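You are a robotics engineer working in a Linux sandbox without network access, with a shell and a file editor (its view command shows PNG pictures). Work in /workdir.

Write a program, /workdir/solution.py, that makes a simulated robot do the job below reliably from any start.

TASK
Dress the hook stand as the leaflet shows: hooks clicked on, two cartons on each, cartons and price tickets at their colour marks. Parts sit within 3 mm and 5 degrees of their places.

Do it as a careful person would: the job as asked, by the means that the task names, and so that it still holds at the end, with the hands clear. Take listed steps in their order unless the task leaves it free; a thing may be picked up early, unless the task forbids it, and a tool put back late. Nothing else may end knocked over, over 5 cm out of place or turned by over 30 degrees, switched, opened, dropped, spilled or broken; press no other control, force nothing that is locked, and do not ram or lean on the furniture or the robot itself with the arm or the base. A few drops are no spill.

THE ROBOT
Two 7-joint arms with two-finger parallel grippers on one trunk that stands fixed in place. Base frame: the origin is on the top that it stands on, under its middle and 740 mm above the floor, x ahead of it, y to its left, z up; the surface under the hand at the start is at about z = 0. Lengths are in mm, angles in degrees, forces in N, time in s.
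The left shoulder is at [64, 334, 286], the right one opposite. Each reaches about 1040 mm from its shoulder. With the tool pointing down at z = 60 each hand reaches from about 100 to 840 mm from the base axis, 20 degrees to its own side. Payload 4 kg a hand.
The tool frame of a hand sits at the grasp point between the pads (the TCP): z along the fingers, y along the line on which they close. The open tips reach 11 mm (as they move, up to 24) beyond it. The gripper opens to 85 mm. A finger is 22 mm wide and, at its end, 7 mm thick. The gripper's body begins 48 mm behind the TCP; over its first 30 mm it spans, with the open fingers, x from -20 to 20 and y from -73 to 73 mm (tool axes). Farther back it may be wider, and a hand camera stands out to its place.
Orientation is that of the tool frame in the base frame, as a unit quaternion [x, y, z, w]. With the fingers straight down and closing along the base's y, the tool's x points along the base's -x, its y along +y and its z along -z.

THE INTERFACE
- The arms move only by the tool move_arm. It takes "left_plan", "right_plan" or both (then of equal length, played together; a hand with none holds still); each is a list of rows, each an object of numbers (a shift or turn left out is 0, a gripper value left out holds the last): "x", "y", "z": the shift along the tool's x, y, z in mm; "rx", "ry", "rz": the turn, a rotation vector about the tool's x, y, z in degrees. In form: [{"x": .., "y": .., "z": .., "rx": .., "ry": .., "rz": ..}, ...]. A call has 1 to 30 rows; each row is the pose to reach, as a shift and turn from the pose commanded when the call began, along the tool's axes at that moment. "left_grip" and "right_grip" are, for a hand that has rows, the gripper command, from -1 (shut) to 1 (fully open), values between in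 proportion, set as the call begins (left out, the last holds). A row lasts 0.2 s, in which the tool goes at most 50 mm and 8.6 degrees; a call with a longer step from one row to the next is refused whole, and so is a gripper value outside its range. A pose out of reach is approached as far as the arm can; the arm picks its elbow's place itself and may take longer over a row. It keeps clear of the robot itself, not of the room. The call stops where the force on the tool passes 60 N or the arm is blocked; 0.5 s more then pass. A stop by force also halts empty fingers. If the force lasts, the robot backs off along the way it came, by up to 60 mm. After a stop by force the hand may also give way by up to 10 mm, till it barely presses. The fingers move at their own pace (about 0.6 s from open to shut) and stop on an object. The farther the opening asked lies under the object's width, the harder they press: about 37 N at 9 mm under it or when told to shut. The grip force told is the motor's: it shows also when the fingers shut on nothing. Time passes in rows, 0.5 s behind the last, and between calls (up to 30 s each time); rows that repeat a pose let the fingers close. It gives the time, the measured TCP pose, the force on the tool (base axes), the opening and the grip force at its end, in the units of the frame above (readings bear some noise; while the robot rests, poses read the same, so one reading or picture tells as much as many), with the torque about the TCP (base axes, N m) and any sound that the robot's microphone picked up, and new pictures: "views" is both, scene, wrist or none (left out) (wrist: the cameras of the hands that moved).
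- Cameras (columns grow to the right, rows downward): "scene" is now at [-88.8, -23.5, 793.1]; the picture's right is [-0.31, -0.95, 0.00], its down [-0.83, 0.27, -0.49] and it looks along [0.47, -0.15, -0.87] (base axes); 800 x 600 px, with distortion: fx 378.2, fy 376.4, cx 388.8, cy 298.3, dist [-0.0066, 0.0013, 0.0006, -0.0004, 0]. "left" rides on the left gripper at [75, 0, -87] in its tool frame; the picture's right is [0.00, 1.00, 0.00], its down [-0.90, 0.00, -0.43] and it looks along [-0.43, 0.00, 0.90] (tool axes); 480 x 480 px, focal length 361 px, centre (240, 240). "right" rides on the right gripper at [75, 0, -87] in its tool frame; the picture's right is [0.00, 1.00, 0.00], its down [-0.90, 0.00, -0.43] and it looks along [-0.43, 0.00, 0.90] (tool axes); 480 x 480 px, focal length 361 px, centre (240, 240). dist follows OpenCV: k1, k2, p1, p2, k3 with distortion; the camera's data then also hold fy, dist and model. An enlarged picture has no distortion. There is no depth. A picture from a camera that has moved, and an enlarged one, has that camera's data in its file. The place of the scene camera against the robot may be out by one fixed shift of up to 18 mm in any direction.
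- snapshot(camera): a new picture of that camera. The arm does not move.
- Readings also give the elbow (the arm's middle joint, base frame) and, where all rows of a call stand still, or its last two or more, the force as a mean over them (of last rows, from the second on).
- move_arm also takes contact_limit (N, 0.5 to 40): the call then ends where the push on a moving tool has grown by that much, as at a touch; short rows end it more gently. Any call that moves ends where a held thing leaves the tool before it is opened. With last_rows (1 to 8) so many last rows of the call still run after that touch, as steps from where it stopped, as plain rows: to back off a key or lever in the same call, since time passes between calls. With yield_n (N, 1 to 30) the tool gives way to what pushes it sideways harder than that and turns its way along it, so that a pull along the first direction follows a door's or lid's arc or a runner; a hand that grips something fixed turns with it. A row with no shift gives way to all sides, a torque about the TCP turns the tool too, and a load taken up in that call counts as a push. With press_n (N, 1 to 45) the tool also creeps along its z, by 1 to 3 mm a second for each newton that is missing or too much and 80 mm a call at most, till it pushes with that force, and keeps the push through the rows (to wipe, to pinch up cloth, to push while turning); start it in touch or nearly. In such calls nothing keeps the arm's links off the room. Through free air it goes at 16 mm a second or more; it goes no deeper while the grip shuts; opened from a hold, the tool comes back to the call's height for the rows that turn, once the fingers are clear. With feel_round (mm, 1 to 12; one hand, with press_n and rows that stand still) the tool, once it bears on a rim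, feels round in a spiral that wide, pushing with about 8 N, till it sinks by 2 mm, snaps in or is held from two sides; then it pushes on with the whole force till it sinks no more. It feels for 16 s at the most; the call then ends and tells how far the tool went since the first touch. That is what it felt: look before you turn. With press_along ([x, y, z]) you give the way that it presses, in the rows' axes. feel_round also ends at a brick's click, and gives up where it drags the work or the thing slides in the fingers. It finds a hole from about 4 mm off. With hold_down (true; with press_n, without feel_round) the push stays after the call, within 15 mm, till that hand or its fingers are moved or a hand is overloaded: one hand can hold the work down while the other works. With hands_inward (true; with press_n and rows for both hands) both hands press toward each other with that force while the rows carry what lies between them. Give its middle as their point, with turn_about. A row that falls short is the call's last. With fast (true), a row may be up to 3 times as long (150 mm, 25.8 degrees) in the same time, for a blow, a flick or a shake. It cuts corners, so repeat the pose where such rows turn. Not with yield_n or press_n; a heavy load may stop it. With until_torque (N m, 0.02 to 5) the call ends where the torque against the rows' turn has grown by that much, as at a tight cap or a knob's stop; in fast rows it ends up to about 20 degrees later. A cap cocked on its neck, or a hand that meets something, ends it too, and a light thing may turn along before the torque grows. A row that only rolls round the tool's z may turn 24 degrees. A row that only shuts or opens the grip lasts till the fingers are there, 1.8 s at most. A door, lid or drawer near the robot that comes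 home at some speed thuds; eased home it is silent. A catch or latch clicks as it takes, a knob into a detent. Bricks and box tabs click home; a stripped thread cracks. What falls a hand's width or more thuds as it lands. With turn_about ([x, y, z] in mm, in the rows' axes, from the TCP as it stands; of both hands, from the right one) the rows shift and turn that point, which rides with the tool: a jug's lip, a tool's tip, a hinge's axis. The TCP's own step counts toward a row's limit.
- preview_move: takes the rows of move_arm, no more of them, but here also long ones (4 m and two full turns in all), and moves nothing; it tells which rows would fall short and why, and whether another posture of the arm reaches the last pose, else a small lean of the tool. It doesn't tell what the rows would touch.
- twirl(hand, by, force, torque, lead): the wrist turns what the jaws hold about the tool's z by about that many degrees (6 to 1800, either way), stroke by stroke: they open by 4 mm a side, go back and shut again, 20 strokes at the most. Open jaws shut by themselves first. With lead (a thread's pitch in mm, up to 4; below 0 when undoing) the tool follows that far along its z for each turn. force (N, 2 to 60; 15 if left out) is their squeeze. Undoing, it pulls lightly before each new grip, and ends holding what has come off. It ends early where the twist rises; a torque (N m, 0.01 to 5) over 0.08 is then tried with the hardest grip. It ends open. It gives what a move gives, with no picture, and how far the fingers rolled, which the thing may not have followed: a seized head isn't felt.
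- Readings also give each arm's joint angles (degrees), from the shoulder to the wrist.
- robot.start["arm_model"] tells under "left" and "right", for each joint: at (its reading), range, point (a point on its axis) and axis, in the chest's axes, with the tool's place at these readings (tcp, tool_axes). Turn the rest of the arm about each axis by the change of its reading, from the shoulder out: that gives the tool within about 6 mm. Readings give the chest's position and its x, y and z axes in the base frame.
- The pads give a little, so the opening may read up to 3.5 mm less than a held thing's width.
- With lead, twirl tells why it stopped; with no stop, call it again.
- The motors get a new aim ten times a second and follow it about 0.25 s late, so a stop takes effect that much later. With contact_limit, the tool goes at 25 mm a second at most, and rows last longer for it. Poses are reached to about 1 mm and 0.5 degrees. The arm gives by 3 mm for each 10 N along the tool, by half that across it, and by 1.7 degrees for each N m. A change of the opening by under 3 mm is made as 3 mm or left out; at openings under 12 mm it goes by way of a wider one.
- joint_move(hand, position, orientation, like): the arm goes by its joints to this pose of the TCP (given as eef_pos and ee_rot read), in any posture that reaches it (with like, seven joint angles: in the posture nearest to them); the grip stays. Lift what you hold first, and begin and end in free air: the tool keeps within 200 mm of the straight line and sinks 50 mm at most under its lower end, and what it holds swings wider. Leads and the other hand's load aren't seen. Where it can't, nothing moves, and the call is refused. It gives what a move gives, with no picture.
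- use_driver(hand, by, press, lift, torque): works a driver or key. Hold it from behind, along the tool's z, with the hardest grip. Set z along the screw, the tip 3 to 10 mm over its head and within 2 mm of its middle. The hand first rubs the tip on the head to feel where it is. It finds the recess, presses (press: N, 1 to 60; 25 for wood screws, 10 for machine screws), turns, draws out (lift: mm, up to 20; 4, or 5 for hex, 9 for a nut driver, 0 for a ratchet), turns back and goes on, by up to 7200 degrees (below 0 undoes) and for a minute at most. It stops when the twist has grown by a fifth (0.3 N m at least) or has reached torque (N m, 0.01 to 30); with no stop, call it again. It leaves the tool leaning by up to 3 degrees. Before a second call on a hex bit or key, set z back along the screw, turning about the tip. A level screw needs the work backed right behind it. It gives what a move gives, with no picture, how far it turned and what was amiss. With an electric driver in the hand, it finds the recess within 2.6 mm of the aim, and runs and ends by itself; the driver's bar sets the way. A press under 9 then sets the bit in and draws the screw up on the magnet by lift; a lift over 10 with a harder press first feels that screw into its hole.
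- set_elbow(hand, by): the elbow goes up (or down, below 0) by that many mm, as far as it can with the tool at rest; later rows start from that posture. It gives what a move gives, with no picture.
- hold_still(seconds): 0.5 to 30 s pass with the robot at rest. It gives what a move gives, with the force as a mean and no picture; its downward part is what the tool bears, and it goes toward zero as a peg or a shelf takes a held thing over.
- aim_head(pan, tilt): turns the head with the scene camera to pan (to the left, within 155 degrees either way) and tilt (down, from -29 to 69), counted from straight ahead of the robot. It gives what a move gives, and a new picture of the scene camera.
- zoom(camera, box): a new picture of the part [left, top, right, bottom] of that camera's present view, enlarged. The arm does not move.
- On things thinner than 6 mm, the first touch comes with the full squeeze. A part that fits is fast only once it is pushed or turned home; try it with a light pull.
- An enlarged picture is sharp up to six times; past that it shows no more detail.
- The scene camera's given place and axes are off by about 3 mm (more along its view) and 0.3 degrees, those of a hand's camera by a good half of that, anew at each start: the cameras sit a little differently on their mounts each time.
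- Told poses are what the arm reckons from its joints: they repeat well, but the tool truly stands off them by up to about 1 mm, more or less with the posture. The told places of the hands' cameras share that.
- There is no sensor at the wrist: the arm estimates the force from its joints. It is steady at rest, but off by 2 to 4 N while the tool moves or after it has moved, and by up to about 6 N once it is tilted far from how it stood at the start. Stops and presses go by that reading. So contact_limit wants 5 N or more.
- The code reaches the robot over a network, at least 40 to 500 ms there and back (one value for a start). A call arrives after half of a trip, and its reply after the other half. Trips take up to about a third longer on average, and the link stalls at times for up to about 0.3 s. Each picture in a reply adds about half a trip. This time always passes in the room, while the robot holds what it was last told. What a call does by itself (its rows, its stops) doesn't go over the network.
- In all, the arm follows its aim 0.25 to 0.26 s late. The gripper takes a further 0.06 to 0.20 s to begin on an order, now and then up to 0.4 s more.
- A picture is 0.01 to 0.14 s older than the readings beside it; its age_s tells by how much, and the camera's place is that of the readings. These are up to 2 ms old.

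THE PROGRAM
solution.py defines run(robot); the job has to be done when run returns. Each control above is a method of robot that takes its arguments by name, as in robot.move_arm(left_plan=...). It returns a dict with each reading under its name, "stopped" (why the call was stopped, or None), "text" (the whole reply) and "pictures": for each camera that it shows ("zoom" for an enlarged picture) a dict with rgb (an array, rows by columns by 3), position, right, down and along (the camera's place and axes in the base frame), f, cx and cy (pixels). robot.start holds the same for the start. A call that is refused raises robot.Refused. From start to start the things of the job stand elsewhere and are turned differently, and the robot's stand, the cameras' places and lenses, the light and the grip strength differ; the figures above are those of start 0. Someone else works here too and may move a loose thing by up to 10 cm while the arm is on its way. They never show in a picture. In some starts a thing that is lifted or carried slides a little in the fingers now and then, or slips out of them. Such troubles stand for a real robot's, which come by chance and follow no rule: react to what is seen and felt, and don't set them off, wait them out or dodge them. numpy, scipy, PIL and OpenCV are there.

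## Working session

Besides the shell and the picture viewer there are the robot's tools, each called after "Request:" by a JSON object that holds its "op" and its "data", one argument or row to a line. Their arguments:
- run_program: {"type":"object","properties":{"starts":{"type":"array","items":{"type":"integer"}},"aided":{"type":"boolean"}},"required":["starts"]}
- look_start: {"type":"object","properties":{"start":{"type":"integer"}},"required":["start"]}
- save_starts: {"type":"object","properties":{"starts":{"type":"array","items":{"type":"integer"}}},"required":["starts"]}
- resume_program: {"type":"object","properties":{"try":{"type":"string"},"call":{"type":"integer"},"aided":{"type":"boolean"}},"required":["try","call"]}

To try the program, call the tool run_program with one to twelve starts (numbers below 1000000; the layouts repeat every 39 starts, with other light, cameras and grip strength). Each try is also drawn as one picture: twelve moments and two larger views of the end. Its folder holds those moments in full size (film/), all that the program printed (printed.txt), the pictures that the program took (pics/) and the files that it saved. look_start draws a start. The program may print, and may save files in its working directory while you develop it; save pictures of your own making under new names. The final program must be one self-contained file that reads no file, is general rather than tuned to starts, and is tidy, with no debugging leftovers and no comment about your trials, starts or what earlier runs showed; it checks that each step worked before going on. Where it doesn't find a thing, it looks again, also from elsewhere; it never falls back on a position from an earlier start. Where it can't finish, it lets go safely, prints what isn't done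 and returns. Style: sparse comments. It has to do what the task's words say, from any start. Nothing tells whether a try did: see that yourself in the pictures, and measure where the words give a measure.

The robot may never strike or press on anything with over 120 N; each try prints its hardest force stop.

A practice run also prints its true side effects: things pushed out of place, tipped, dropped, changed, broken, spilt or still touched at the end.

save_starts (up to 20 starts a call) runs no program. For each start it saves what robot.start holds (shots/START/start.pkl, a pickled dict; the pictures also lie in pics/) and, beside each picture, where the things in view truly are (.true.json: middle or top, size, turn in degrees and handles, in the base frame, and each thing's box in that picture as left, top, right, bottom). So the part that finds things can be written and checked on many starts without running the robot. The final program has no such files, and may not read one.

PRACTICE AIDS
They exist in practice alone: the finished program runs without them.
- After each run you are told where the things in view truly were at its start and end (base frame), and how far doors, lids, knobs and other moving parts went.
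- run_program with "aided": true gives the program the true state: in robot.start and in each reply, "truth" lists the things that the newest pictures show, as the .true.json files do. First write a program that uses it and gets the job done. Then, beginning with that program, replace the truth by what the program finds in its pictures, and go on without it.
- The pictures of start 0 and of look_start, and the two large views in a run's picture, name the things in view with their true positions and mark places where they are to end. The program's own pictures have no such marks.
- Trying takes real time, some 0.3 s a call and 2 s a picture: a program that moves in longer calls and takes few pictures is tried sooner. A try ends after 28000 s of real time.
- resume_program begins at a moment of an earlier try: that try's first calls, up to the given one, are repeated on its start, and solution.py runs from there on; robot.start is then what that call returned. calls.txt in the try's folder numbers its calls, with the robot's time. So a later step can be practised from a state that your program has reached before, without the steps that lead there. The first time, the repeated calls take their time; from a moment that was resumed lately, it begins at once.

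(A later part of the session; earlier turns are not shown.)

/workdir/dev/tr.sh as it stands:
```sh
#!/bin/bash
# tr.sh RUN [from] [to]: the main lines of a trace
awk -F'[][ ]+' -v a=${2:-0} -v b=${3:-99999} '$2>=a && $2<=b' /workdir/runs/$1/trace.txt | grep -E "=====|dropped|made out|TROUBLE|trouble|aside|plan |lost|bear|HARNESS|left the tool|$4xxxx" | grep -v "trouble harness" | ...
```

```bash
cd /workdir && cat src/b_sight.py
```

```text
# ---------------------------------------------------------------- seeing

# Each paint's wedge in log-chroma, counted from the table's colour: direction, where it begins, narrowness.
HUES = {"red": (2, 0.18, 1.2), "green": (-150, 0.14, 0.75), "blue": (122, 0.36, 1.2), "yellow": (-80, 0.28, 1.2)}
GAMMA = 2.2
PRINT_STROKE = 4.0
FAINT_EDGE = 0.02
NOTHING = Boxes([])
CORNERS = np.array(list(itertools.product((-1, 1), repeat=3)), float)
FRAMEWORK = np.array([p for p in itertools.product(np.linspace(-1, 1, 9), repeat=3) if np.sort(np.abs(p))[1] == 1])
Fit = namedtuple("Fit", "X support seen fill")


def ramp(value, low, high):
    return np.clip((value - low) / (high - low), 0, 1)


def camera_of(picture):
    axes = np.stack([picture["right"], picture["down"], picture["along"]], 1)
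    return frame(picture["position"], Rotation.from_matrix(axes).as_matrix())


def twist(d):
    return frame(d[:3], Rotation.from_rotvec(d[3:6], degrees=True).as_matrix())


def doubled(v):
    """Directions with their angles doubled, so that their sense doesn't count."""
    return np.stack([v[..., 0] ** 2 - v[..., 1] ** 2, 2 * v[..., 0] * v[..., 1]], -1)


def sample(image, uv):
    flat = (uv.reshape(len(uv), -1, 2) - 0.5).astype(np.float32)
    return cv2.remap(image, flat, None, cv2.INTER_LINEAR).reshape(uv.shape[:-1] + image.shape[2:])


class View:
    """A picture with its camera's pose, the paints in it and the hand that hides part of it."""

    def __init__(self, picture, camera, balance=None, hand=np.zeros((0, 4))):
        self.camera, self.hand = camera, hand
        self.focal = np.array([picture["f"], picture.get("fy", picture["f"])], float)
        self.centre = np.array([picture["cx"], picture["cy"]], float)
        self.rgb = picture["rgb"].astype(np.float32)
        if picture.get("dist") is not None:
            K = np.array([[self.focal[0], 0, self.centre[0]], [0, self.focal[1], self.centre[1]], [0, 0, 1]])
            self.rgb = cv2.undistort(self.rgb, K, np.array(picture["dist"], float))
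        self.size = np.array(self.rgb.shape[1::-1])
        r, g, b = cv2.split(np.log(cv2.GaussianBlur(self.rgb, (0, 0), 0.8) + 4))
        tones = np.dstack([r - g, b - g, g])
        self.balance = self.table_tone(tones) if balance is None else balance
        self.u, self.v, self.light = cv2.split(tones - self.balance)
        self.paints = {}

    def table_tone(self, tones):
        """The commonest tone on the top round the robot."""
        rows, columns = np.mgrid[0:self.size[1]:4, 0:self.size[0]:4].reshape(2, -1)
        x, y, _ = self.ground(np.stack([columns, rows], 1)).T
        tones = tones[rows, columns]
        tones = tones[(np.abs(x - 150) < 300) & (np.abs(y) < 800) & (tones[:, 2] > math.log(60))]
        counts, us, vs = np.histogram2d(tones[:, 0], tones[:, 1], bins=100, range=[[-1, 1], [-1, 1]])
        i, j = np.unravel_index(cv2.GaussianBlur(counts, (0, 0), 1).argmax(), counts.shape)
        near = np.hypot(tones[:, 0] - us[i] - 0.01, tones[:, 1] - vs[j] - 0.01) < 0.05
        return np.median(tones[near], axis=0)

    def toward(self, angle):
        c, s = math.cos(math.radians(angle)), math.sin(math.radians(angle))
        return self.u * c + self.v * s, np.abs(self.v * c - self.u * s)

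    def paint(self, name):
        if name not in self.paints:
            if name in HUES:
                direction, start, narrowness = HUES[name]
                along, across = self.toward(direction)
                share = ramp(along - narrowness * across, start - 0.1, start + 0.06)
            elif name == "stand":
                share = 1 - self.paint("table")
            elif name == "wood":
                share = ramp(np.abs(self.u - 0.19), 0.14, 0.1) * ramp(np.abs(self.v + 0.17), 0.2, 0.15) * ramp(self.light, -0.1, -0.3)
            else:
                along, across = self.toward(112)
                if name == "table":
                    share = ramp(along, 0.08, 0.04) * ramp(along, -0.24, -0.16) * ramp(across, 0.09, 0.05)
                else:
                    share = ramp(along, 0.04, 0.09) * ramp(along, 0.4, 0.3) * ramp(across, 0.13, 0.08)
                share = share * ramp(self.light, -1.5, -1.1)
            self.paints[name] = share.astype(np.float32)
        return self.paints[name]

    def body(self, paint):
        """What may be a thing of this paint; at a glancing angle blue looks grey."""
        return np.maximum(self.paint(paint), 0.7 * self.paint("metal")) if paint == "blue" else self.paint(paint)

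    def grain(self):
        """Which way the picture's edges run. Bright metal takes on any colour, so it is known by this."""
        image = cv2.GaussianBlur(np.log(self.rgb + 25), (0, 0), 0.7)
        du, dv = (cv2.Sobel(image, cv2.CV_32F, *order, scale=1 / 8) for order in ((1, 0), (0, 1)))
        field = doubled(np.stack([dv, -du], -1)).mean(2)
        return field / (np.linalg.norm(field, axis=2, keepdims=True) + FAINT_EDGE ** 2)

    def fine(self):
        """Fine structure, such as wire; a plain edge between two faces doesn't count."""
        image = cv2.GaussianBlur(np.log(self.rgb + 25), (0, 0), 0.7)
        depth = (cv2.morphologyEx(image, cv2.MORPH_CLOSE, disc(3)) - cv2.morphologyEx(image, cv2.MORPH_OPEN, disc(3))).max(2)
        return np.float32(ramp(depth - 2 * np.median(depth), 0.02, 0.09))

    def fingers(self):
        image = np.zeros(self.light.shape, np.uint8)
        for (u, v), depth, radius in zip(*self.project(self.hand[:, :3]), self.hand[:, 3]):
            if depth > 20:
                cv2.circle(image, (round(u), round(v)), round(self.focal[0] * (radius + 2.5) / depth), 1, -1)
        return image

    @property
    def eye(self):
        return self.camera[:3, 3]

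    def project(self, points):
        local = (points - self.eye) @ self.camera[:3, :3]
        depth = np.maximum(local[..., 2], 1.0)
        return self.centre + self.focal * local[..., :2] / depth[..., None], depth

    def ground(self, uv, z=0.0):
        flat = (uv - self.centre) / self.focal
        ray = flat @ self.camera[:3, :2].T + self.camera[:3, 2]
        return self.eye + ray * ((z - self.eye[2]) / np.minimum(ray[..., 2:], -1e-3))

    def shows(self, points, blocks=NOTHING, border=6):
        """Which points lie in the picture with neither the hand nor a block before them."""
        uv, depth = self.project(points)
        ok = np.all((uv > border) & (uv < self.size - border), axis=1) & (depth > 20)
        ok[ok] = ~blocks.crossed(self.eye, points[ok], 0.995, -0.4)
        way, balls = points[ok] - self.eye, self.hand[:, :3] - self.eye
        nearest = np.clip(balls @ unit(way).T, 0, np.linalg.norm(way, axis=1))
        miss = (balls ** 2).sum(1)[:, None] - 2 * nearest * (balls @ unit(way).T) + nearest ** 2
        ok[ok] = ~(miss < (self.hand[:, 3:] + 0.6) ** 2).any(0)
        return ok

    def outline(self, boxes):
        """Polygons in the picture that together cover these boxes."""
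        projected = (self.project(carry(F, FRAMEWORK * half)) for F, half in boxes)
        return [cv2.convexHull(np.float32(uv[depth > 20]))[:, 0] for uv, depth in projected if (depth > 20).sum() > 2]

    def depths(self, blocks):
        """For each pixel, the least depth at which a block stands in or next to it."""
        rows, columns = np.mgrid[2:self.size[1]:4, 2:self.size[0]:4]
        flat = (np.stack([columns.ravel(), rows.ravel()], 1) - self.centre) / self.focal
        depth = blocks.entry(self.eye, carry(self.camera, np.column_stack([flat, np.ones(len(flat))])), 1.0)
        depth = cv2.erode(np.float32(depth.clip(0, 5000)).reshape(rows.shape), disc(1))
        return cv2.resize(depth, tuple(self.size), interpolation=cv2.INTER_NEAREST)

    def mask(self, polygons, corner=(0, 0), size=None, grow=0):
        image = np.zeros(tuple((self.size if size is None else size)[::-1]), np.uint8)
        for polygon in polygons:
            cv2.fillPoly(image, [np.int32(np.clip(polygon - corner - 0.5, -9000, 9000) * 16)], 1, shift=4)
        return cv2.dilate(image, np.ones((2 * grow + 1,) * 2))

    def contour(self, shape, X, blocks=None):
        """Points on the shape's edges that face the camera (with `blocks`: and aren't hidden), the way across
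        each edge, and whether it is a crease."""
        eye = carry(inv(X), self.eye)
        sight = unit(shape.points - eye)
        facing = [(face * sight).sum(1) < -0.04 for face in (shape.face_a, shape.face_b)]
        aside = unit(np.cross(shape.along, sight))
        corner, crease = shape.face_a + shape.face_b, facing[0] & facing[1]
        aside *= np.sign(shape.side + (corner * aside).sum(1))[:, None]
        keep = (facing[0] | facing[1] | (shape.side != 0)) & (np.abs((shape.along * sight).sum(1)) < 0.95)
        keep[keep] = ~shape.drawn.crossed(eye, shape.points[keep], 0.997, -0.3)
        if blocks is not None:
            keep[keep] = self.shows(carry(X, shape.points[keep]), blocks)
        points = shape.points + shape.radius[:, None] * (np.where(crease[:, None], unit(corner), aside) - corner)
        P, along = carry(X, points[keep]), shape.along[keep] @ X[:3, :3].T
        uv = self.project(P)[0]
        return P, aside[keep] @ X[:3, :3].T, crease[keep], uv, unit(self.project(P + along)[0] - uv)

    def edges(self, shape, X, paint, reach, blocks, alike=NOTHING):
        """For each visible point on the shape's edges, the picture's edges within `reach` mm across it.
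        Outer edges are those with neither the shape itself nor a thing of like paint behind them."""
        P, aside, crease, uv, tangent = self.contour(shape, X, blocks)
        if len(P) < 4:
            return None
        outer = ~crease & ~Boxes(shape.drawn.at(X)).crossed(self.eye, P + 1.2 * aside, 9.0)
        backed = alike.crossed(self.eye, P + 2 * aside, 9.0)
        normal = tangent[:, ::-1] * (-1, 1)
        scale = ((self.project(P + aside)[0] - uv) * normal).sum(1)
        normal, scale = normal * np.sign(scale)[:, None], np.abs(scale)
        n = math.ceil(2 * (reach * np.median(scale) + 1)) + 5
        steps = np.arange(-n, n + 1) / 2
        taps = uv[:, None] + steps[:, None] * normal[:, None]
        colour = sum(sample(self.rgb, taps + t * tangent[:, None]) for t in (-1.3, 0, 1.3)) / 3
        colour = colour.mean((1, 2), keepdims=True).clip(20) ** (1 - GAMMA) * colour ** GAMMA / GAMMA
        slope = np.sqrt(((colour[:, 6:-2] - colour[:, 2:-6]) ** 2).mean(2))
        table = sample(self.paint("table"), taps)
        onto_table = table[:, 8:] * (1 - table[:, :-8])
        if paint in HUES:
            own, body = sample(self.paint(paint), taps), sample(self.body(paint), taps)
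            tint = sample(self.toward(HUES[paint][0])[0], taps).clip(0.01)
            fades = np.maximum(1 - own[:, 8:], ramp(tint[:, 8:] / tint[:, :-8], 0.75, 0.45))
            leaves = np.max([own[:, :-8] * fades, body[:, :-8] - body[:, 8:], 0.7 * onto_table], axis=0)
            lettering = sample(self.paint(paint), taps + (PRINT_STROKE * scale[:, None] * normal)[:, None])[:, 4:-4]
            leaves *= 1 - 0.8 * lettering * ~backed[:, None]
            within = 0.5 * body[:, :-8] * body[:, 8:]
            gate = np.maximum(leaves * outer[:, None], within * (backed | ~outer)[:, None])
        else:
            gate = np.where(outer[:, None], 0.5 * (1 - table[:, :-8] * table[:, 8:] * 0.6 + onto_table), 0.5)
            outer |= paint == "stand"
        left, middle, right = slope[:, :-2], slope[:, 1:-1], slope[:, 2:]
        strength = ((middle > left) & (middle >= right)) * ramp(middle, 3, 7) * middle / (middle + 10) * gate[:, 1:-1]
        offset = steps[5:-5] + 0.25 * np.clip((right - left) / np.maximum(2 * middle - left - right, 1e-3), -1, 1)
        best = np.argsort(-strength, axis=1)[:, :5]
        offset, strength = (np.take_along_axis(a, best, 1) for a in (offset, strength))
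        return P, aside, offset / scale[:, None], strength, np.hypot(0.35 / scale, 0.25 + 0.5 * crease), outer & ~backed

    def fill(self, shape, X, paint, blocks):
        """Own paint less bare table over the shape's visible faces; for metal, how well the edges run along its own."""
        if paint == "metal":
            *_, uv, tangent = self.contour(shape, X, blocks)
            return (sample(self.grain, uv) * doubled(tangent)).sum(1) if len(uv) else np.zeros(0)
        points = carry(X, shape.inner)
        points = points[self.shows(points, blocks)]
        if not len(points):
            return np.zeros(0)
        uv = self.project(points)[0]
        return sample(self.body(paint), uv) - sample(self.paint("table"), uv)


def levers(F, points, ways):
    """How far the points go along their ways for each mm and degree of a twist in the frame F."""
    return np.hstack([ways @ F[:3, :3], np.radians(np.cross(points - F[:3, 3], ways) @ F[:3, :3])])


def fit(shape, paint, X, views, spread, reach=5.0, about=None, blocks=NOTHING, alike=NOTHING, mount=None):
    """The pose near X (within `spread`, as a twist in the frame `about`) that lays the shape's edges on
    those in the views. With `mount`, the spread of the camera's seat, the views' cameras are set right too."""
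    F = pose(*carry(X, shape.middle), heading(X)) if about is None else about
    prior = 1 / np.array([*spread, *(mount or ())], float) ** 2
    total, start, cameras = np.zeros(len(prior)), X, [view.camera for view in views]
    while True:
        found = [(view, view.edges(shape, X, paint, max(reach, 2.0), blocks, alike)) for view in views]
        found = [(view, e) for view, e in found if e is not None]
        if not found:
            return Fit(X, 0.0, 0, 0.0)
        offset, strength, noise, outer = (np.concatenate([e[i] for _, e in found]) for i in range(2, 6))
        if reach < 0.6:
            break
        J = np.vstack([np.hstack([levers(F, *e[:2])] + [-levers(view.camera, *e[:2])] * bool(mount))
                       for view, e in found])
        share = min(1.0, 40 * len(found) / len(J))
        step = np.zeros(len(prior))
        for width in (0.8, 0.7, 0.6, 0.5, 0.45):
            sigma = np.hypot(width * reach, noise)
            pull = strength * np.exp(-0.5 * ((offset - (J @ step)[:, None]) / sigma[:, None]) ** 2)
            mass = pull.sum(1)
            weight = share * mass / (mass + 0.25) / np.hypot(0.25 * reach, noise) ** 2
            target = (pull * offset).sum(1) / (mass + 1e-9)
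            step = np.linalg.solve(J.T @ (J * weight[:, None]) + np.diag(prior), J.T @ (weight * target) - prior * total)
        total += step
        X = F @ twist(total) @ inv(F) @ start
        if mount:
            for view, camera in zip(views, cameras):
                view.camera = camera @ twist(total[6:])
        reach *= 0.55
    met = ((strength > 0.2) & (np.abs(offset) < 0.4 + 2 * noise[:, None])).any(1)
    fill = np.concatenate([view.fill(shape, X, paint, blocks) for view, _ in found])
    return Fit(X, met[outer].sum() / max(outer.sum(), 8), int(outer.sum()), fill.mean() if len(fill) else 0.0)


def paint_stencil(shape, X, view, slack):
    """The silhouette and, counting against, a ring round it; with the place of its corner in the picture."""
    polygons = view.outline(shape.drawn.at(X))
    corners = np.vstack(polygons)
    low = np.floor(corners.min(0)).astype(int) - 3 * slack - 1
    inside = view.mask(polygons, low, np.ceil(corners.max(0)).astype(int) + 3 * slack + 2 - low)
    ring = cv2.dilate(inside, disc(3 * slack)) - cv2.dilate(inside, disc(slack))
    return np.dstack([inside / max(inside.sum(), 1), ring / -max(float(ring.sum()), 1)]), low


def grain_stencil(shape, X, view, _):
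    *_, uv, tangent = view.contour(shape, X)
    low, pixels = uv.min(0).astype(int), uv.astype(int)
    stencil = np.zeros((*(pixels.max(0) - low + 1)[::-1], 2))
    np.add.at(stencil, tuple((pixels - low).T[::-1]), doubled(tangent) / len(uv))
    return stencil, low


def disc(radius):
    return cv2.getStructuringElement(cv2.MORPH_ELLIPSE, (2 * radius + 1,) * 2)


def match(shape, paint, view, poses, radius, hidden=0.0, count=3):
    """Slide each pose's stencil over the picture, up to `radius` mm each way; the best poses first."""
    scale = view.focal[0] / view.project(carry(poses[0], shape.middle))[1]
    slack, span = max(1, round(2.2 * scale)), int(radius * scale) + 1
    if paint == "metal":
        make, evidence = grain_stencil, cv2.GaussianBlur(view.grain * np.atleast_3d(np.float32(1 - hidden)), (0, 0), 0.8 * scale)
    else:
        body = (view.body(paint) - view.paint("table")) * (1 - hidden)
        make = paint_stencil
        evidence = np.dstack([0.3 * body + 0.7 * cv2.dilate(body, disc(slack)), view.paint(paint) * (1 - hidden)])
    results = []
    for X in poses:
        if view.project(carry(X, shape.hull))[1].min() < 80:
            continue
        stencil, low = make(shape, X, view, slack)
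        window = cv2.warpAffine(evidence, np.float32([[1, 0, span - low[0]], [0, 1, span - low[1]]]),
                                tuple(n + 2 * span for n in stencil.shape[1::-1]), flags=cv2.INTER_NEAREST)
        _, score, _, at = cv2.minMaxLoc(cv2.matchTemplate(window, stencil.astype(np.float32), cv2.TM_CCORR))
        middle = carry(X, shape.middle)
        results.append((score, moved(X, view.ground(view.project(middle)[0] + at - span, middle[2]) - middle)))
    best = []
    for score, X in sorted(results, key=lambda r: -r[0]):
        if len(best) < count and all(shape.differs(X, other) > 14 for _, other in best):
            best.append((score, X))
    return best


def merit(result):
    return result.support + 0.5 * min(result.fill, 0.7)


def same_print(old, new, face):
    """Whether the print on this box lies on the same pixels in both views."""
    inside = cv2.erode(old.mask(old.outline([face])), np.ones((13, 13))) > 0
    if inside.sum() < 300:
        return False
    a, b = (np.log(view.rgb.mean(2) + 10) for view in (old, new))
    a, b = (cv2.GaussianBlur(image, (0, 0), 1) - cv2.GaussianBlur(image, (0, 0), 4) for image in (a, b))
    likeness = {shift: np.corrcoef(a[inside], np.roll(b, shift, (0, 1))[inside])[0, 1]
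                for shift in itertools.product((0, -1, 1, -3, 3), repeat=2)}
    return max(likeness, key=likeness.get) == (0, 0) and likeness[0, 0] > 0.4


def right_way_up(view, X):
    """A ticket's pose, turned so that the blank strip is at its foot."""
    face = math.copysign(1.5, carry(inv(X), view.eye)[0])
    strips = (carry(X, list(itertools.product([face], range(-20, 21), range(z, z + 8)))) for z in (4, 27))
    foot, head = (sample(view.rgb, view.project(strip)[0]).mean(1).std() for strip in strips)
    return X @ pose(z=38, roll=180) if foot > head else X


CUBE = 3.0
CUBES = np.stack(np.mgrid[-40:41, -40:41, 0:75], -1) * CUBE


def nestle(shape, cloud, corner, centre, count=5):
    """The poses, in any turn, in which the shape takes up most of a cloud of cubes round its centre."""
    chance, middle = np.random.default_rng(0), shape.hull.mean(0)

    def scores(turns, places, field):
        points = (shape.hull - middle) @ np.swapaxes(turns.as_matrix(), 1, 2) + places[:, None]
        return ndimage.map_coordinates(field, ((points - corner) / CUBE).T, order=1, cval=-1.0).mean(0)

    turns = Rotation.from_quat(chance.normal(size=(6000, 4)))
    places = centre + chance.normal(0, 8, (6000, 3))
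    fields = {size: ndimage.gaussian_filter(ndimage.maximum_filter(cloud, size), size / 3) for size in (1, 3, 5)}
    kept = np.argsort(-scores(turns, places, fields[5]))[:50]
    for size, step in [(5, 10), (5, 7), (3, 7), (3, 5), (3, 4), (3, 3), (1, 3), (1, 2), (1, 2), (1, 1.5), (1, 1)]:
        kept = np.repeat(kept, 40)
        change = chance.normal(0, step, (len(kept), 6)) * (np.arange(len(kept)) % 40 > 0)[:, None]
        turns, places = Rotation.from_rotvec(1.5 * change[:, 3:], degrees=True) * turns[kept], places[kept] + change[:, :3] / 2
        score = scores(turns, places, fields[size])
        kept = score.reshape(-1, 40).argmax(1) + np.arange(0, len(kept), 40)
    best = []
    for i in sorted(kept, key=lambda i: -score[i]):
        X = frame(places[i], turns[i].as_matrix()) @ frame(-middle)
        if len(best) < count and all(shape.differs(X, other) > 9 for _, other in best):
            best.append((score[i], X))
    return best
```

```bash
cd /workdir && dev/tr.sh 030_start23 1190 1700 | head -70; awk -F'[][ ]+' '$2>=1076 && $2<=1107' runs/030_start23/trace.txt | cut -c1-200
```

```text
[1190 2128.9] ===== back yellow carton
[1190 2128.9] plan fit yellow [420.0, 60.0, 0.0, 0.1, 0.0, 0.0] 24.0 [0.0, 20.0, 180.0] (76, 2) None
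[1209 2159.8] ===== front blue carton
[1209 2159.8] plan fit blue [300.0, -660.0, 0.0, 0.1, 0.0, 0.0] 24.0 [0.0, 20.0, 180.0] (76, 2) None
[1224 2186.2] ===== front yellow carton
[1224 2186.2] plan fit yellow [180.0, 140.0, 0.0, 0.1, 0.0, 0.0] 24.0 [0.0, 20.0, 180.0] (76, 2) None
[1237 2210.0] ===== front green carton
[1237 2210.0] plan fit green [420.0, -580.0, 0.0, 0.1, 0.0, 0.0] 24.0 [0.0, 20.0, 180.0] (76, 2) None
[1256 2240.1] ===== blue ticket
[1263 2253.4]   made out 176 blue [423.8, -205.1, 49.7, -0.2, -0.0, -179.8]
[1263 2253.4] plan unhang blue [360.5, -205.6, 70.5, 0.0, -0.6, -0.1] 18.4 [0.0, 27.5, 180.0] (76, 2) None
[1277 2280.3] plan unhang yellow [361.7, -119.9, 70.5, 0.9, -0.8, -0.1] 24.0 [0.0, 20.0, 180.0] (76, 2) None
[1291 2307.7] plan unhang yellow [334.0, -120.0, 68.2, -1.1, -1.0, 0.1] 19.8 [0.0, 35.0, 180.0] (70, 2) None
[1306 2339.1] plan unhang green [361.3, -291.7, 70.5, -0.1, -0.9, -0.0] 20.2 [0.0, 25.0, 180.0] (76, 2) None
[1320 2368.2] plan unhang blue [334.2, -205.7, 68.1, -0.5, -1.1, -0.0] 19.5 [0.0, 25.0, 180.0] (76, 2) None
[1334 2398.0] TROUBLE the carton that is in the way can't be taken off
[1335 2404.1] ===== back yellow carton
[1335 2404.1] plan fit yellow [380.0, -580.0, 0.0, 0.1, 0.0, 0.0] 24.0 [0.0, 20.0, 180.0] (76, 2) None
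[1350 2432.6] ===== back blue carton
[1350 2432.6] plan fit blue [180.0, 140.0, 0.0, 0.1, 0.0, 0.0] 24.0 [0.0, 20.0, 180.0] (76, 2) None
[1358 2445.8]   lost blue [424.0, -204.5, 49.4, -0.9, -0.0, -179.7] [ 0.18 28.    0.84]
[1369 2463.6] ===== front green carton
[1369 2463.6] plan fit green [260.0, -700.0, 0.0, 0.1, 0.0, 0.0] 24.0 [0.0, 20.0, 180.0] (76, 2) None
[1384 2489.7] ===== front blue carton
[1384 2489.7] plan fit blue [300.0, 60.0, 0.0, 0.1, 0.0, 0.0] 24.0 [0.0, 20.0, 180.0] (76, 2) None
[1397 2512.5] ===== front yellow carton
[1397 2512.5] plan fit yellow [420.0, 60.0, 0.0, 0.1, 0.0, 0.0] 24.0 [0.0, 20.0, 180.0] (76, 2) None
[1416 2543.3] ===== blue ticket
[1425 2558.8]   made out 176 blue [423.5, -205.0, 48.9, -0.5, -0.0, -179.8]
[1425 2558.8] plan unhang blue [361.0, -205.5, 70.4, 0.3, -0.8, -0.0] 18.8 [0.0, 25.0, 180.0] (76, 2) None
[1439 2586.9] plan unhang yellow [361.3, -120.2, 70.5, 1.1, -0.9, -0.2] 24.0 [0.0, 20.0, 180.0] (76, 2) None
[1453 2613.1] plan unhang yellow [334.2, -119.9, 68.0, -0.4, -0.9, -0.0] 20.2 [0.0, 25.0, 180.0] (76, 2) None
[1467 2641.2] plan unhang green [361.6, -291.6, 70.5, -0.2, -0.8, 0.1] 20.5 [0.0, 25.0, 180.0] (76, 2) None
[1481 2670.2] plan unhang blue [333.9, -205.6, 68.1, -0.4, -1.1, -0.0] 20.3 [0.0, 25.0, 180.0] (76, 2) None
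[1495 2699.9] TROUBLE the carton that is in the way can't be taken off
[1496 2705.0] ===== back blue carton
[1496 2705.0] plan fit blue [180.0, 140.0, 0.0, 0.1, 0.0, 0.0] 24.0 [0.0, 20.0, 180.0] (76, 2) None
[1504 2717.1]   lost blue [423.5, -205.0, 48.9, -0.5, -0.0, -179.8] [ 0.18 28.    0.86]
[1509 2728.0] ===== back yellow carton
[1509 2728.0] plan fit yellow [380.0, -580.0, 0.0, 0.1, 0.0, 0.0] 24.0 [0.0, 20.0, 180.0] (76, 2) None
[1534 2768.4] ===== front blue carton
[1534 2768.4] plan fit blue [300.0, 60.0, 0.0, 0.1, 0.0, 0.0] 24.0 [0.0, 20.0, 180.0] (76, 2) None
[1547 2791.1] ===== front yellow carton
[1547 2791.1] plan fit yellow [420.0, 60.0, 0.0, 0.1, 0.0, 0.0] 24.0 [0.0, 20.0, 180.0] (76, 2) None
[1560 2813.3] ===== front green carton
[1560 2813.3] plan fit green [260.0, -700.0, 0.0, 0.1, 0.0, 0.0] 24.0 [0.0, 20.0, 180.0] (76, 2) None
[1581 2847.1] ===== blue ticket
[1587 2859.8]   made out 176 blue [423.9, -204.1, 49.6, -179.0, -1.1, -179.4]
[1587 2859.8] plan unhang blue [361.7, -206.2, 70.3, 0.1, -0.7, -0.2] 20.2 [0.0, 25.0, 180.0] (76, 2) None
[1601 2890.5] plan unhang yellow [361.6, -119.8, 70.4, 0.8, -0.8, -0.1] 24.0 [0.0, 20.0, 180.0] (76, 2) None
[1615 2918.7] plan unhang yellow [333.2, -119.8, 68.1, -1.5, -0.9, -0.0] 19.9 [0.0, 35.0, 180.0] (70, 2) None
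[1630 2950.9] plan unhang green [361.3, -291.5, 70.3, -0.5, -0.9, 0.0] 20.2 [0.0, 25.0, 180.0] (76, 2) None
[1644 2980.4] plan unhang blue [333.7, -206.0, 68.0, -0.3, -1.2, -0.0] 20.1 [0.0, 25.0, 180.0] (76, 2) None
[1658 3010.5] TROUBLE the carton that is in the way can't be taken off
[1659 3016.8] ===== back yellow carton
[1659 3016.8] plan fit yellow [380.0, -580.0, 0.0, 0.1, 0.0, 0.0] 24.0 [0.0, 20.0, 180.0] (76, 2) None
[1674 3044.9] ===== back blue carton
[1674 3044.9] plan fit blue [180.0, 140.0, 0.0, 0.1, 0.0, 0.0] 24.0 [0.0, 20.0, 180.0] (76, 2) None
[1682 3058.5]   lost blue [423.9, -204.0, 49.5, 179.4, -0.9, -179.4] [ 0.18 28.    0.87]
[1693 3076.6] ===== front green carton
[1693 3076.6] plan fit green [260.0, -700.0, 0.0, 0.1, 0.0, 0.0] 24.0 [0.0, 20.0, 180.0] (76, 2) None
[1076 1913.6]   !  ['heard: thud']
[1077 1914.8] trouble harness
[1078 1916.4] dropped [ 422. -206.    0.]
[1080 1918.5] travel 1 [529.0, -423.8, 280.1, -24.8, 24.6, -180.0] [0.8 0.1] [ -7.  44.  18.  52. -14. 110.  -4.]
[1080 1918.5] stand [305.4, -248.7, 0.4, 0.1, 0.0, 0.0] [  0.96 812.     0.98] 0 45.0
[1082 1920.9] travel 1 [425.7, -247.3, 343.5, -0.0, -5.7, -179.9] [1.4 0.2] [ 23.   4.  11.  95.   0.  75. -13.]
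[1082 1920.9] stand [305.1, -249.0, 0.1, 0.1, 0.0, -0.0] [  0.96 782.     0.98] 0 56.0
[1084 1923.2] travel 1 [477.9, -96.9, 318.9, 25.2, 9.8, -179.9] [1.2 0.3] [30. 31.  3. 63. -2. 96. -2.]
[1084 1923.2] stand [305.4, -249.0, -0.0, 0.1, 0.0, -0.0] [  0.91 800.     0.98] 0 56.0
[1084 1923.2]   examine front red carton [0.6, 0.2, 0.1, 0.1, -0.8, -0.1] [  0.95 193.     0.9 ] 1
[1084 1923.2]   off [-0.   0.2  0.1] 0.8
[1084 1923.2]   examine back green carton [0.6, 0.0, 0.2, -1.1, -1.2, 0.2] [  0.88 224.     0.94] 1
[1084 1923.2]   off [-0.3 -0.1  0.2] 1.6
[1084 1923.2]   examine front blue carton [0.5, 0.2, 0.1, -0.0, -0.7, -0.0] [  0.89 191.     0.91] 1
[1084 1923.2]   off [-0.1  0.2  0.1] 0.7
[1084 1923.2]   examine front yellow carton [0.4, 0.9, 0.1, 0.8, -0.8, -0.0] [  0.93 182.     0.88] 1
[1084 1923.2]   off [-0.3  0.9  0.1] 1.1
[1084 1923.2]   examine back red carton [0.5, 0.1, 0.3, -0.3, -1.1, -0.0] [  0.91 127.     0.93] 1
[1084 1923.2]   off [-0.3  0.1  0.3] 1.1
[1084 1923.2]   examine front green carton [1.0, 0.1, 0.2, 0.1, -0.8, -0.0] [  0.89 187.     0.85] 1
[1084 1923.2]   off [0.3 0.1 0.2] 0.8
[1084 1923.2]   examine back blue carton [1.6, -0.7, 0.3, -0.3, -1.1, -0.3] [  0.94 220.     0.95] 1
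[1084 1923.2]   off [ 0.8 -0.4  0.2] 1.2
[1084 1923.2]   examine back yellow carton [1.6, 0.3, 0.2, -0.6, -1.0, -0.0] [  0.95 150.     0.88] 1
[1084 1923.2]   off [0.9 0.3 0.2] 1.2
[1084 1923.2]   examine red ticket [0.7, 1.0, -1.3, -0.6, -0.5, 1.0] [  0.82 125.     0.59] 1
[1084 1923.2]   off [ 0.5  0.6 -1.3] 1.3
[1084 1923.2]   examine green ticket [0.0, -0.1, -1.5, -0.3, -0.6, 0.3] [  0.91 101.     0.66] 1
[1084 1923.2]   off [-0.2 -0.2 -1.5] 0.7
[1084 1923.2] ===== yellow ticket
[1084 1923.2] plan fit yellow [162.6, -27.6, 7.3, 145.5, 0.2, -0.1] 22.0 [0.0, 20.0, 180.0] (72, 2) None
[1086 1927.2] travel 1 [165.8, -30.3, 132.0, -34.6, 19.6, -180.0] [1.  0.2] [ 51.  18.  -1. 128. -31.  39. -60.]
[1086 1927.2]   part [162.2, -27.5, 7.5, 145.4, 0.1, -0.2] [ 0.98 56.    0.97] 0.4
[1088 1933.1]   gap 49.9 36.7 [0.6 0.2]
[1090 1935.8]   load False [-1.0, 1.2, -0.1, 0.8, -0.0, -0.0] [ 1.   77.    0.95] 1
[1092 1938.4] travel 1 [428.5, -121.3, 244.3, -0.7, 19.6, 179.9] [0.8 0.4] [ 27.  32.   5.  79. -10.  88. -21.]
[1092 1938.4]   load True [0.1, -0.0, 0.0, -0.0, -0.1, -0.1] [ 1.   60.    0.92] 1
[1092 1938.4] stand [306.1, -248.9, 0.1, 0.1, -0.0, 0.0] [  0.97 481.     0.97] 0 40.0
[1093 1940.8] stand [306.0, -248.7, 0.3, 0.1, -0.0, 0.0] [  0.93 248.     0.96] 0 14.0
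[1093 1940.8]   line up [-0.7, 1.3, -0.2, -0.1, -0.1, 0.1] 1.5
[1094 1942.5]   slot -0.8 -0.7 [ 0.2 -1.1 -2.3]
[1096 1946.1] stand [306.1, -248.9, 0.3, 0.1, 0.0, 0.0] [  0.94 354.     0.95] 0 23.0
[1096 1946.1]   examine yellow ticket [-0.3, -0.4, -1.1, -0.4, 0.4, -0.1] [ 1.   34.    0.94] 1
[1096 1946.1]   off [-0.1 -0.3 -1.1] 0.6
[1096 1946.1] ===== blue ticket
[1098 1948.0] travel 1 [553.0, -211.6, 194.8, -0.1, 19.7, -179.7] [1.8 0.4] [14. 47.  6. 60. -8. 93. -8.]
[1098 1948.0] study blue [ 426. -204.   37.] 548
[1101 1954.6] travel 1 [336.2, -154.2, 233.1, -29.6, -45.6, 179.7] [1.8 0.3] [  96.   14.   27.  128.   47.   58. -131.]
[1101 1954.6] study blue [ 425. -205.   35.] 265
[1106 1963.1] travel 1 [425.4, -336.3, 210.4, -90.1, 19.3, 179.8] [2.5 0.2] [ -5.  18.  15. 109. -26.  64. -57.]
[1106 1963.1] study blue [ 424. -205.   34.] 592
[1106 1963.1]   try 176 0.66 [423.5, -205.9, 50.5, 0.5, -0.3, -179.1] [423.5, -204.9, 49.1, -0.4, -1.0, -179.8] [  0.88 174.     0.92]
[1106 1963.1]   try 176 0.65 [423.3, -204.6, 13.3, -179.7, -0.6, -2.3] [424.2, -204.7, 11.1, 179.6, 1.0, -0.3] [  0.87 174.     0.92]
[1106 1963.1]   try 176 0.51 [423.7, -202.5, 53.4, -0.6, 0.8, 168.1] [423.5, -204.9, 49.1, -0.4, -1.0, -179.6] [  0.86 174.     0.92]
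[1106 1963.1]   try 176 0.49 [422.3, -185.4, 36.9, 1.3, -3.3, 89.7] [423.7, -180.0, 24.2, -0.5, 0.1, 90.2] [  0.78 150.     0.88]
[1106 1963.1]   try 176 0.48 [423.1, -224.2, 38.4, -178.2, 3.0, 91.4] [423.8, -229.6, 24.2, 179.6, 1.0, 90.1] [  0.77 146.     0.89]
[1106 1963.1]   made out 176 blue [423.5, -204.9, 49.1, -0.4, -1.0, -179.8]
[1106 1963.1] plan unhang blue [361.8, -205.6, 70.6, 0.1, -0.7, -0.0] 19.9 [0.0, 25.0, 180.0] (76, 2) None
```

```bash
cd /workdir && for d in runs/02[3-9]* runs/03*; do echo $d $(stat -c %y $d/solution.py | cut -c12-19) $(stat -c %y $d/trace.txt | cut -c12-19) $(tail -1 $d/printed.txt | cut -c1-80); done; ls -la --time-style=full-iso /tmp/src_030 /tmp/src_025 | head -20
```

```text
runs/023_start17 01:58:31 02:10:03 calls 366 clock 645.1 cpu 71
runs/023_start18 01:57:58 02:08:15 calls 303 clock 584.1 cpu 45
runs/023_start19 01:58:28 03:23:04 calls 734 clock 2459.1 cpu 3411
runs/023_start20 01:58:04 02:09:41 calls 401 clock 676.5 cpu 71
runs/023_start21 01:58:05 02:07:47 calls 297 clock 553.7 cpu 45
runs/023_start22 01:58:05 02:09:16 calls 350 clock 645.2 cpu 74
runs/024_start21 03:32:29 03:45:40 calls 453 clock 843.1 cpu 47
runs/025_start11 03:48:04 03:54:22 calls 228 clock 400.0 cpu 65
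runs/025_start13 03:48:08 03:56:12 calls 275 clock 507.3 cpu 29
runs/025_start19 03:48:06 03:58:40 calls 379 clock 770.5 cpu 41
runs/025_start23 03:48:03 03:58:28 calls 370 clock 686.6 cpu 80
runs/025_start24 03:47:41 03:57:03 calls 331 clock 601.2 cpu 43
runs/025_start25 03:47:43 03:56:06 calls 272 clock 524.9 cpu 39
runs/025_start3 03:47:42 03:58:54 calls 412 clock 744.4 cpu 81
runs/025_start4 03:47:41 03:47:52 calls 1 clock 0 cpu 4
runs/026_start11 04:48:43 04:56:55 calls 428 clock 740.6 cpu 49
runs/027_start4 04:57:43 05:20:37 calls 732 clock 1588.5 cpu 478
runs/028_start4 05:25:00 05:28:08 calls 160 clock 293.4 cpu 39
runs/029_start4 05:28:45 06:00:14 calls 1186 clock 2315.6 cpu 360
runs/030_start13 06:18:29 06:36:57 calls 472 clock 948.8 cpu 173
runs/030_start23 06:18:25 07:43:43 calls 2951 clock 5423.3 cpu 631
runs/030_start24 06:18:22 06:35:23 calls 453 clock 811.3 cpu 73
runs/030_start3 06:18:30 06:43:23 calls 725 clock 1274.7 cpu 146
/tmp/src_025:
total 140
drwxr-xr-x  2 agent agent  4096 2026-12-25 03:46:54.434062125 +0000 .
drwxrwxrwt 16 root  root   4096 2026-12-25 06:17:13.055299704 +0000 ..
-rw-r--r--  1 agent agent 16630 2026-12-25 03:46:54.434088045 +0000 a_geom.py
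-rw-r--r--  1 agent agent 20384 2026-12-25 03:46:54.433961385 +0000 b_sight.py
-rw-r--r--  1 agent agent  7248 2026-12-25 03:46:54.434008195 +0000 c_arm.py
-rw-r--r--  1 agent agent 22797 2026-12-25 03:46:54.434024965 +0000 d_world.py
-rw-r--r--  1 agent agent 18405 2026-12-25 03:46:54.434044295 +0000 e_plan.py
-rw-r--r--  1 agent agent 39758 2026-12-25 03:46:54.434062125 +0000 f_work.py

/tmp/src_030:
total 140
drwxr-xr-x  2 agent agent  4096 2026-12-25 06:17:13.059586834 +0000 .
drwxrwxrwt 16 root  root   4096 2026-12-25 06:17:13.055299704 +0000 ..
-rw-r--r--  1 agent agent 16666 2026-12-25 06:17:13.059606454 +0000 a_geom.py
-rw-r--r--  1 agent agent 20384 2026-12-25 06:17:13.059503134 +0000 b_sight.py
-rw-r--r--  1 agent agent  7601 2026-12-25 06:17:13.059539634 +0000 c_arm.py
-rw-r--r--  1 agent agent 22797 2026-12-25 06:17:13.059552874 +0000 d_world.py
-rw-r--r--  1 agent agent 19800 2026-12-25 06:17:13.059570424 +0000 e_plan.py
```

```bash
cd /workdir && awk -F'[][ ]+' '$2>=472 && $2<=545' runs/030_start23/trace.txt | grep -v "travel\|^.\{13\}stand" | cut -c1-190 | head -90; cat dev/replay.py
```

```text
[472  858.6] HARNESS drop gate green
[473  859.6]   !  ['heard: thud']
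[474  861.0] trouble harness
[475  862.6] dropped [ 406. -292.    0.]
[481  869.0]   examine front red carton [-0.2, -0.0, -0.1, -0.0, -0.9, 0.0] [  0.96 191.     0.89] 1
[481  869.0]   off [-0.9 -0.  -0.1] 0.9
[481  869.0]   examine back green carton [-1.7, -0.6, -0.1, 4.1, -0.7, -1.0] [  0.41 351.     0.81] 13
[481  869.0]   examine back red carton [0.2, -0.1, 0.0, -0.1, -1.1, -0.2] [  0.93 125.     0.94] 1
[481  869.0]   off [-0.6 -0.  -0. ] 1.1
[481  869.0]   examine back blue carton [0.9, -0.4, 0.0, 0.4, -0.8, -0.0] [  0.9  345.     0.93] 1
[481  869.0]   off [ 0.3 -0.3  0. ] 0.8
[481  869.0]   examine back yellow carton [0.9, 0.4, 0.1, 0.5, -0.7, -0.1] [  0.93 282.     0.82] 1
[481  869.0]   off [0.4 0.4 0.1] 0.9
[487  877.8]   examine back green carton [-6.2, -1.1, -0.9, 16.0, -1.4, -0.1] [  0.51 373.     0.83] 13
[487  877.8] ===== back green carton
[487  877.8] plan unhang red [361.2, -377.7, 70.3, 0.1, -0.9, 0.0] 23.9 [0.0, 20.0, 180.0] (76, 2) None
[489  880.9]   part [361.0, -377.2, 69.9, 0.0, -1.1, 0.1] [ 0.99 97.    0.85] 0.9
[491  885.1]   gap 53.0 13.8 [0.3 0.1]
[492  886.1]   load False [-0.9, 1.9, 0.5, 0.2, 0.7, 0.9] [ 0.82 90.    0.92] 1
[496  894.3]   load True [-0.1, 0.0, -0.0, -0.0, 0.1, 0.1] [  0.96 120.     0.94] 1
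[503  905.5] study green [ 332. -282.   48.] 16102
[505  908.6] study green [ 345. -281.   43.] 10383
[511  915.1] study green [ 345. -281.   42.] 9698
[511  915.1]   try 372 0.85 [337.8, -274.8, 17.8, -142.8, 17.2, -7.3] [337.3, -274.7, 15.5, -147.9, 20.3, -10.3] [  0.24 300.     0.84]
[511  915.1]   try 372 0.83 [373.5, -279.1, 25.3, -138.5, 38.4, 19.9] [371.9, -276.8, 17.9, -139.4, 36.1, 18.9] [  0.12 278.     0.74]
[511  915.1]   try 372 0.83 [311.9, -295.8, 85.8, 62.0, -36.0, 152.0] [312.5, -296.1, 91.1, 57.3, -36.8, 155.8] [  0.18 280.     0.75]
[511  915.1]   try 372 0.83 [312.4, -297.1, 73.8, 68.5, -45.9, 147.8] [313.9, -300.0, 73.3, 69.9, -47.8, 148.6] [  0.19 311.     0.77]
[511  915.1]   try 372 0.83 [318.8, -295.2, 92.8, 59.1, -30.2, 156.4] [318.3, -297.6, 95.7, 58.4, -33.8, 157.9] [  0.18 290.     0.73]
[513  922.2] study green [ 345. -281.   42.] 9054
[513  922.2]   try 372 0.89 [343.4, -274.7, 17.0, 45.6, -20.1, 1.6] [339.1, -264.8, 20.3, 51.9, -24.1, 9.4] [  0.12 412.     0.81]
[513  922.2]   try 372 0.88 [343.5, -265.7, 21.1, -133.1, 24.2, -4.6] [341.7, -260.8, 20.6, -126.3, 27.4, -8.5] [  0.13 423.     0.8 ]
[513  922.2]   try 372 0.87 [362.8, -291.1, 25.7, 50.8, -21.2, -29.0] [361.0, -287.9, 26.6, 47.4, -22.9, -26.4] [  0.16 327.     0.81]
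[513  922.2]   try 372 0.84 [316.7, -293.4, 100.7, 55.7, -23.0, 167.1] [311.3, -296.6, 98.5, 63.2, -28.7, 156.9] [  0.17 410.     0.78]
[513  922.2]   try 372 0.84 [320.3, -294.6, 92.6, 37.1, -34.2, 170.4] [315.9, -298.2, 94.0, 47.1, -38.3, 164.3] [  0.15 375.     0.79]
[517  929.1] study green [ 345. -281.   42.] 9136
[517  929.1]   try 372 0.91 [345.4, -275.5, 18.1, -130.8, 17.9, 5.8] [354.6, -281.0, 23.6, -130.4, 22.2, 16.8] [  0.15 477.     0.83]
[517  929.1]   try 372 0.9 [333.6, -273.1, 19.8, 48.8, -14.2, 6.8] [324.9, -273.8, 21.4, 58.7, -11.9, 13.7] [  0.16 438.     0.84]
[517  929.1]   try 372 0.89 [362.3, -274.7, 19.0, 39.5, -31.6, -6.5] [365.0, -277.0, 13.3, 46.1, -29.6, -12.2] [  0.11 468.     0.83]
[517  929.1]   try 372 0.88 [321.3, -294.4, 100.0, -132.3, 27.7, -169.9] [320.1, -296.2, 100.1, -124.3, 27.6, -161.1] [  0.16 505.     0.82]
[517  929.1]   try 372 0.88 [320.6, -294.4, 95.4, 51.5, -29.2, 162.8] [316.9, -297.7, 96.2, 52.0, -36.1, 160.0] [  0.18 500.     0.81]
[519  932.5] study green [ 329. -276.   51.] 21508
[525  938.2] study green [ 330. -275.   57.] 14586
[529  943.7] study green [ 332. -282.   83.] 14373
[529  943.7]   try 372 0.92 [349.1, -281.1, 17.1, -124.5, 11.6, 6.6] [359.1, -283.2, 21.7, -119.8, 16.2, 18.6] [  0.14 344.     0.77]
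[529  943.7]   try 372 0.91 [351.0, -261.5, 20.9, 64.5, -28.7, -1.4] [354.2, -256.2, 27.7, 71.0, -35.8, -5.3] [  0.19 368.     0.68]
[529  943.7]   try 372 0.91 [323.7, -257.0, 30.7, 58.8, -20.5, 19.6] [317.8, -253.4, 35.3, 61.8, -23.4, 25.2] [  0.15 298.     0.65]
[529  943.7]   try 372 0.9 [344.6, -269.4, 17.7, -109.8, 17.6, -1.8] [346.0, -269.0, 17.1, -104.4, 19.6, 0.3] [  0.11 327.     0.74]
[529  943.7]   try 372 0.9 [344.5, -273.6, 24.6, 54.2, -18.1, 2.5] [340.6, -272.2, 26.7, 55.9, -20.0, 4.9] [  0.18 325.     0.77]
[531  947.8] study green [ 326. -283.   88.] 10818
[531  947.8]   try 372 0.86 [343.4, -273.9, 22.7, -128.5, 17.7, -0.6] [337.8, -264.6, 29.2, -127.0, 24.1, -9.1] [  0.14 459.     0.7 ]
[531  947.8]   try 372 0.86 [361.7, -273.2, 20.9, -130.0, 27.3, 10.3] [359.7, -268.8, 22.6, -131.5, 30.4, 8.4] [  0.14 422.     0.65]
[531  947.8]   try 372 0.85 [317.6, -260.2, 34.8, 44.5, -12.0, 19.7] [323.7, -264.3, 38.7, 60.4, -15.6, 10.3] [  0.15 392.     0.63]
[531  947.8]   try 372 0.85 [318.2, -263.1, 33.6, 36.1, -9.9, 24.9] [319.2, -260.8, 36.8, 39.2, -15.1, 33.5] [  0.15 359.     0.64]
[531  947.8]   try 372 0.85 [307.1, -250.9, 39.1, 45.2, -12.7, 36.1] [303.9, -248.0, 45.6, 53.6, -20.1, 38.9] [  0.17 343.     0.58]
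[538  960.0] study green [ 331. -289.   93.] 8947
[538  960.0]   try 372 0.87 [346.4, -277.4, 17.4, -127.6, 14.4, 3.6] [351.5, -280.5, 19.8, -120.6, 15.3, 13.4] [  0.15 552.     0.78]
[538  960.0]   try 372 0.87 [362.8, -272.1, 21.8, -129.3, 29.3, 10.3] [363.3, -268.8, 26.8, -129.9, 34.0, 11.7] [  0.15 514.     0.73]
[538  960.0]   try 372 0.86 [339.7, -278.1, 29.5, -156.4, 13.9, -10.8] [339.9, -277.3, 31.3, -153.7, 16.8, -8.8] [  0.19 547.     0.77]
[538  960.0]   try 372 0.86 [334.1, -274.9, 20.9, -148.4, 10.1, -12.3] [331.0, -270.0, 22.5, -141.8, 12.4, -17.6] [  0.15 521.     0.74]
[538  960.0]   try 372 0.86 [345.1, -273.7, 20.5, 20.0, -17.2, 12.1] [340.0, -269.4, 23.2, 23.8, -20.3, 17.9] [  0.21 526.     0.78]
[542  966.8] study green [ 340. -278.   45.] 10079
[545  973.1] study green [ 347. -281.   48.] 11296
"""Replays a run's replies through the run's own solution.py; keeps, for each picture, the view and the world as it stood after it."""
import sys, pickle, copy, os, re
sys.path.insert(0, '/workdir/dev')
import lib
from lib import *
def snapshots(run):
    cache = f'/tmp/snap_{run}.pkl'; stop = int(os.environ.get('UPTO', 10 ** 6))
    if not os.path.exists(cache):
        src = open(f'/workdir/runs/{run}/solution.py').read().split('# ---- development only')[0]
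        G = dict(note=lambda *a: None, six=six, __name__='old'); exec(src, G)
        R = Fake(run); out = {}; D = []
        kinds = {G['HOOK']: 'hook', G['CARTON']: 'carton', G['TICKET']: 'ticket'}
        class Tap:
            start, Refused = R.start, R.Refused
            def __getattr__(s, name):
                def call(**a):
                    keep()
                    if R.i > stop: raise KeyboardInterrupt
                    return getattr(R, name)(**a)
                return call
        def keep():
            if not D or not hasattr(D[0], 'world'): return
            d = D[0]; v = d.arm.view; r = R.log[min(R.i, len(R.log) - 1)][2]
            if v is None or d.arm.side not in (r.get('pictures') or {}): return
            out[R.i] = dict(side=d.arm.side, camera=v.camera, balance=v.balance, hand=v.hand, tool=v.camera @ inv(d.arm.mount), gap=d.arm.gap, stand=d.world.stand, in_hand=d.in_hand,
                world={k: copy.deepcopy(getattr(d.world, k)) for k in ('bare', 'top', 'room', 'strangers', 'colours', 'pockets') if hasattr(d.world, k)}, shoulder=d.arm.reach.shoulder, mount=d.arm.mount,
                parts=[(kinds[p.shape], p.paint, p.X, p is d.load, p.on_stand) for p in d.world.parts])
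        init = G['Scout'].__init__
        def hook(s, robot): D.append(s); init(s, robot)
        G['Scout'].__init__ = hook
        G['print'] = lambda *a: None; G['Dresser'].stand_clear = lambda s: None
        try: G['run'](Tap())
        except BaseException as e: print('replay ended:', repr(e)[:100]); keep()
        pickle.dump(out, open(cache, 'wb'))
    return pickle.load(open(cache, 'rb'))
SH = dict(hook=HOOK, carton=CARTON, ticket=TICKET)
class Run:
    def __init__(s, run):
        s.snap, s.log = snapshots(run), replies(run)
    def view(s, n):
        d = s.snap[max(m for m in s.snap if m <= n)]; n = max(m for m in s.snap if m <= n); v = View(s.log[n][2]['pictures'][d['side']], d['camera'], d['balance'], Arm.fingers_at(d['tool'], d['gap'])); v.d = d
        return v
    def world(s, n):
        d = s.snap[max(m for m in s.snap if m <= n)]; b = np.array([60., -330 if d['side'] == 'right' else 330, 286]); W = World(d['stand'], b, b * (1, -1, 1)); W.load = None
        W.top = (d['stand'][:2, 3] + (-490, -700), d['stand'][:2, 3] + (250, 700))
        if 'world' in d:
            W = World(d['stand'], d['shoulder'], d['shoulder'] * (1, -1, 1)); W.load = None
            for k, x in d['world'].items(): setattr(W, k, x)
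        W.reach = Reach(s.log[0][2]['arm_model'][d['side']], np.array(s.log[0][2]['chest position']))
        for p, (k, c, X, held, on) in zip(W.parts, d['parts']):
            p.X, p.on_stand = X, on
            if held: W.load = p
        return W
    def show(s, n, k=1.25):
        n = max(m for m in s.snap if m <= n)
        v, W = s.view(n), s.world(n); im = draw(v, [], k)
        for p in W.known():
            im = np.where((d := draw(v, [(p.shape, p.X, (255, 0, 255) if p is W.load else (255, 255, 0))], k, blocks=Boxes(W.screens([p])))) != draw(v, [], k), d, im)
        im = np.where((d := draw(v, [(STAND, W.stand, (0, 255, 0))], k, blocks=Boxes(W.things()))) != draw(v, [], k), d, im)
        im = im[::-1, ::-1].copy(); cv2.putText(im, str(n), (5, 20), 0, .7, (255, 255, 255), 2)
        return im
if __name__ == '__main__':
    r = Run(sys.argv[1]); ns = [int(a) for a in sys.argv[2:]]; k = 1.25 if len(ns) < 7 else .94
    grid([r.show(n, k) for n in ns], 3 if len(ns) < 7 else 4)
```

```bash
cd /workdir && export OMP_NUM_THREADS=1 && time UPTO=800 timeout 570 python3 dev/replay.py 030_start23 481 483 485 487 503 505 511 513
```

```text
replay ended: KeyboardInterrupt()<string>:1882: UserWarning: Gimbal lock detected. Setting third angle to zero since it is not possible to uniquely determine all angles.

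real	2m54.522s
user	2m51.020s
sys	0m3.994s
```

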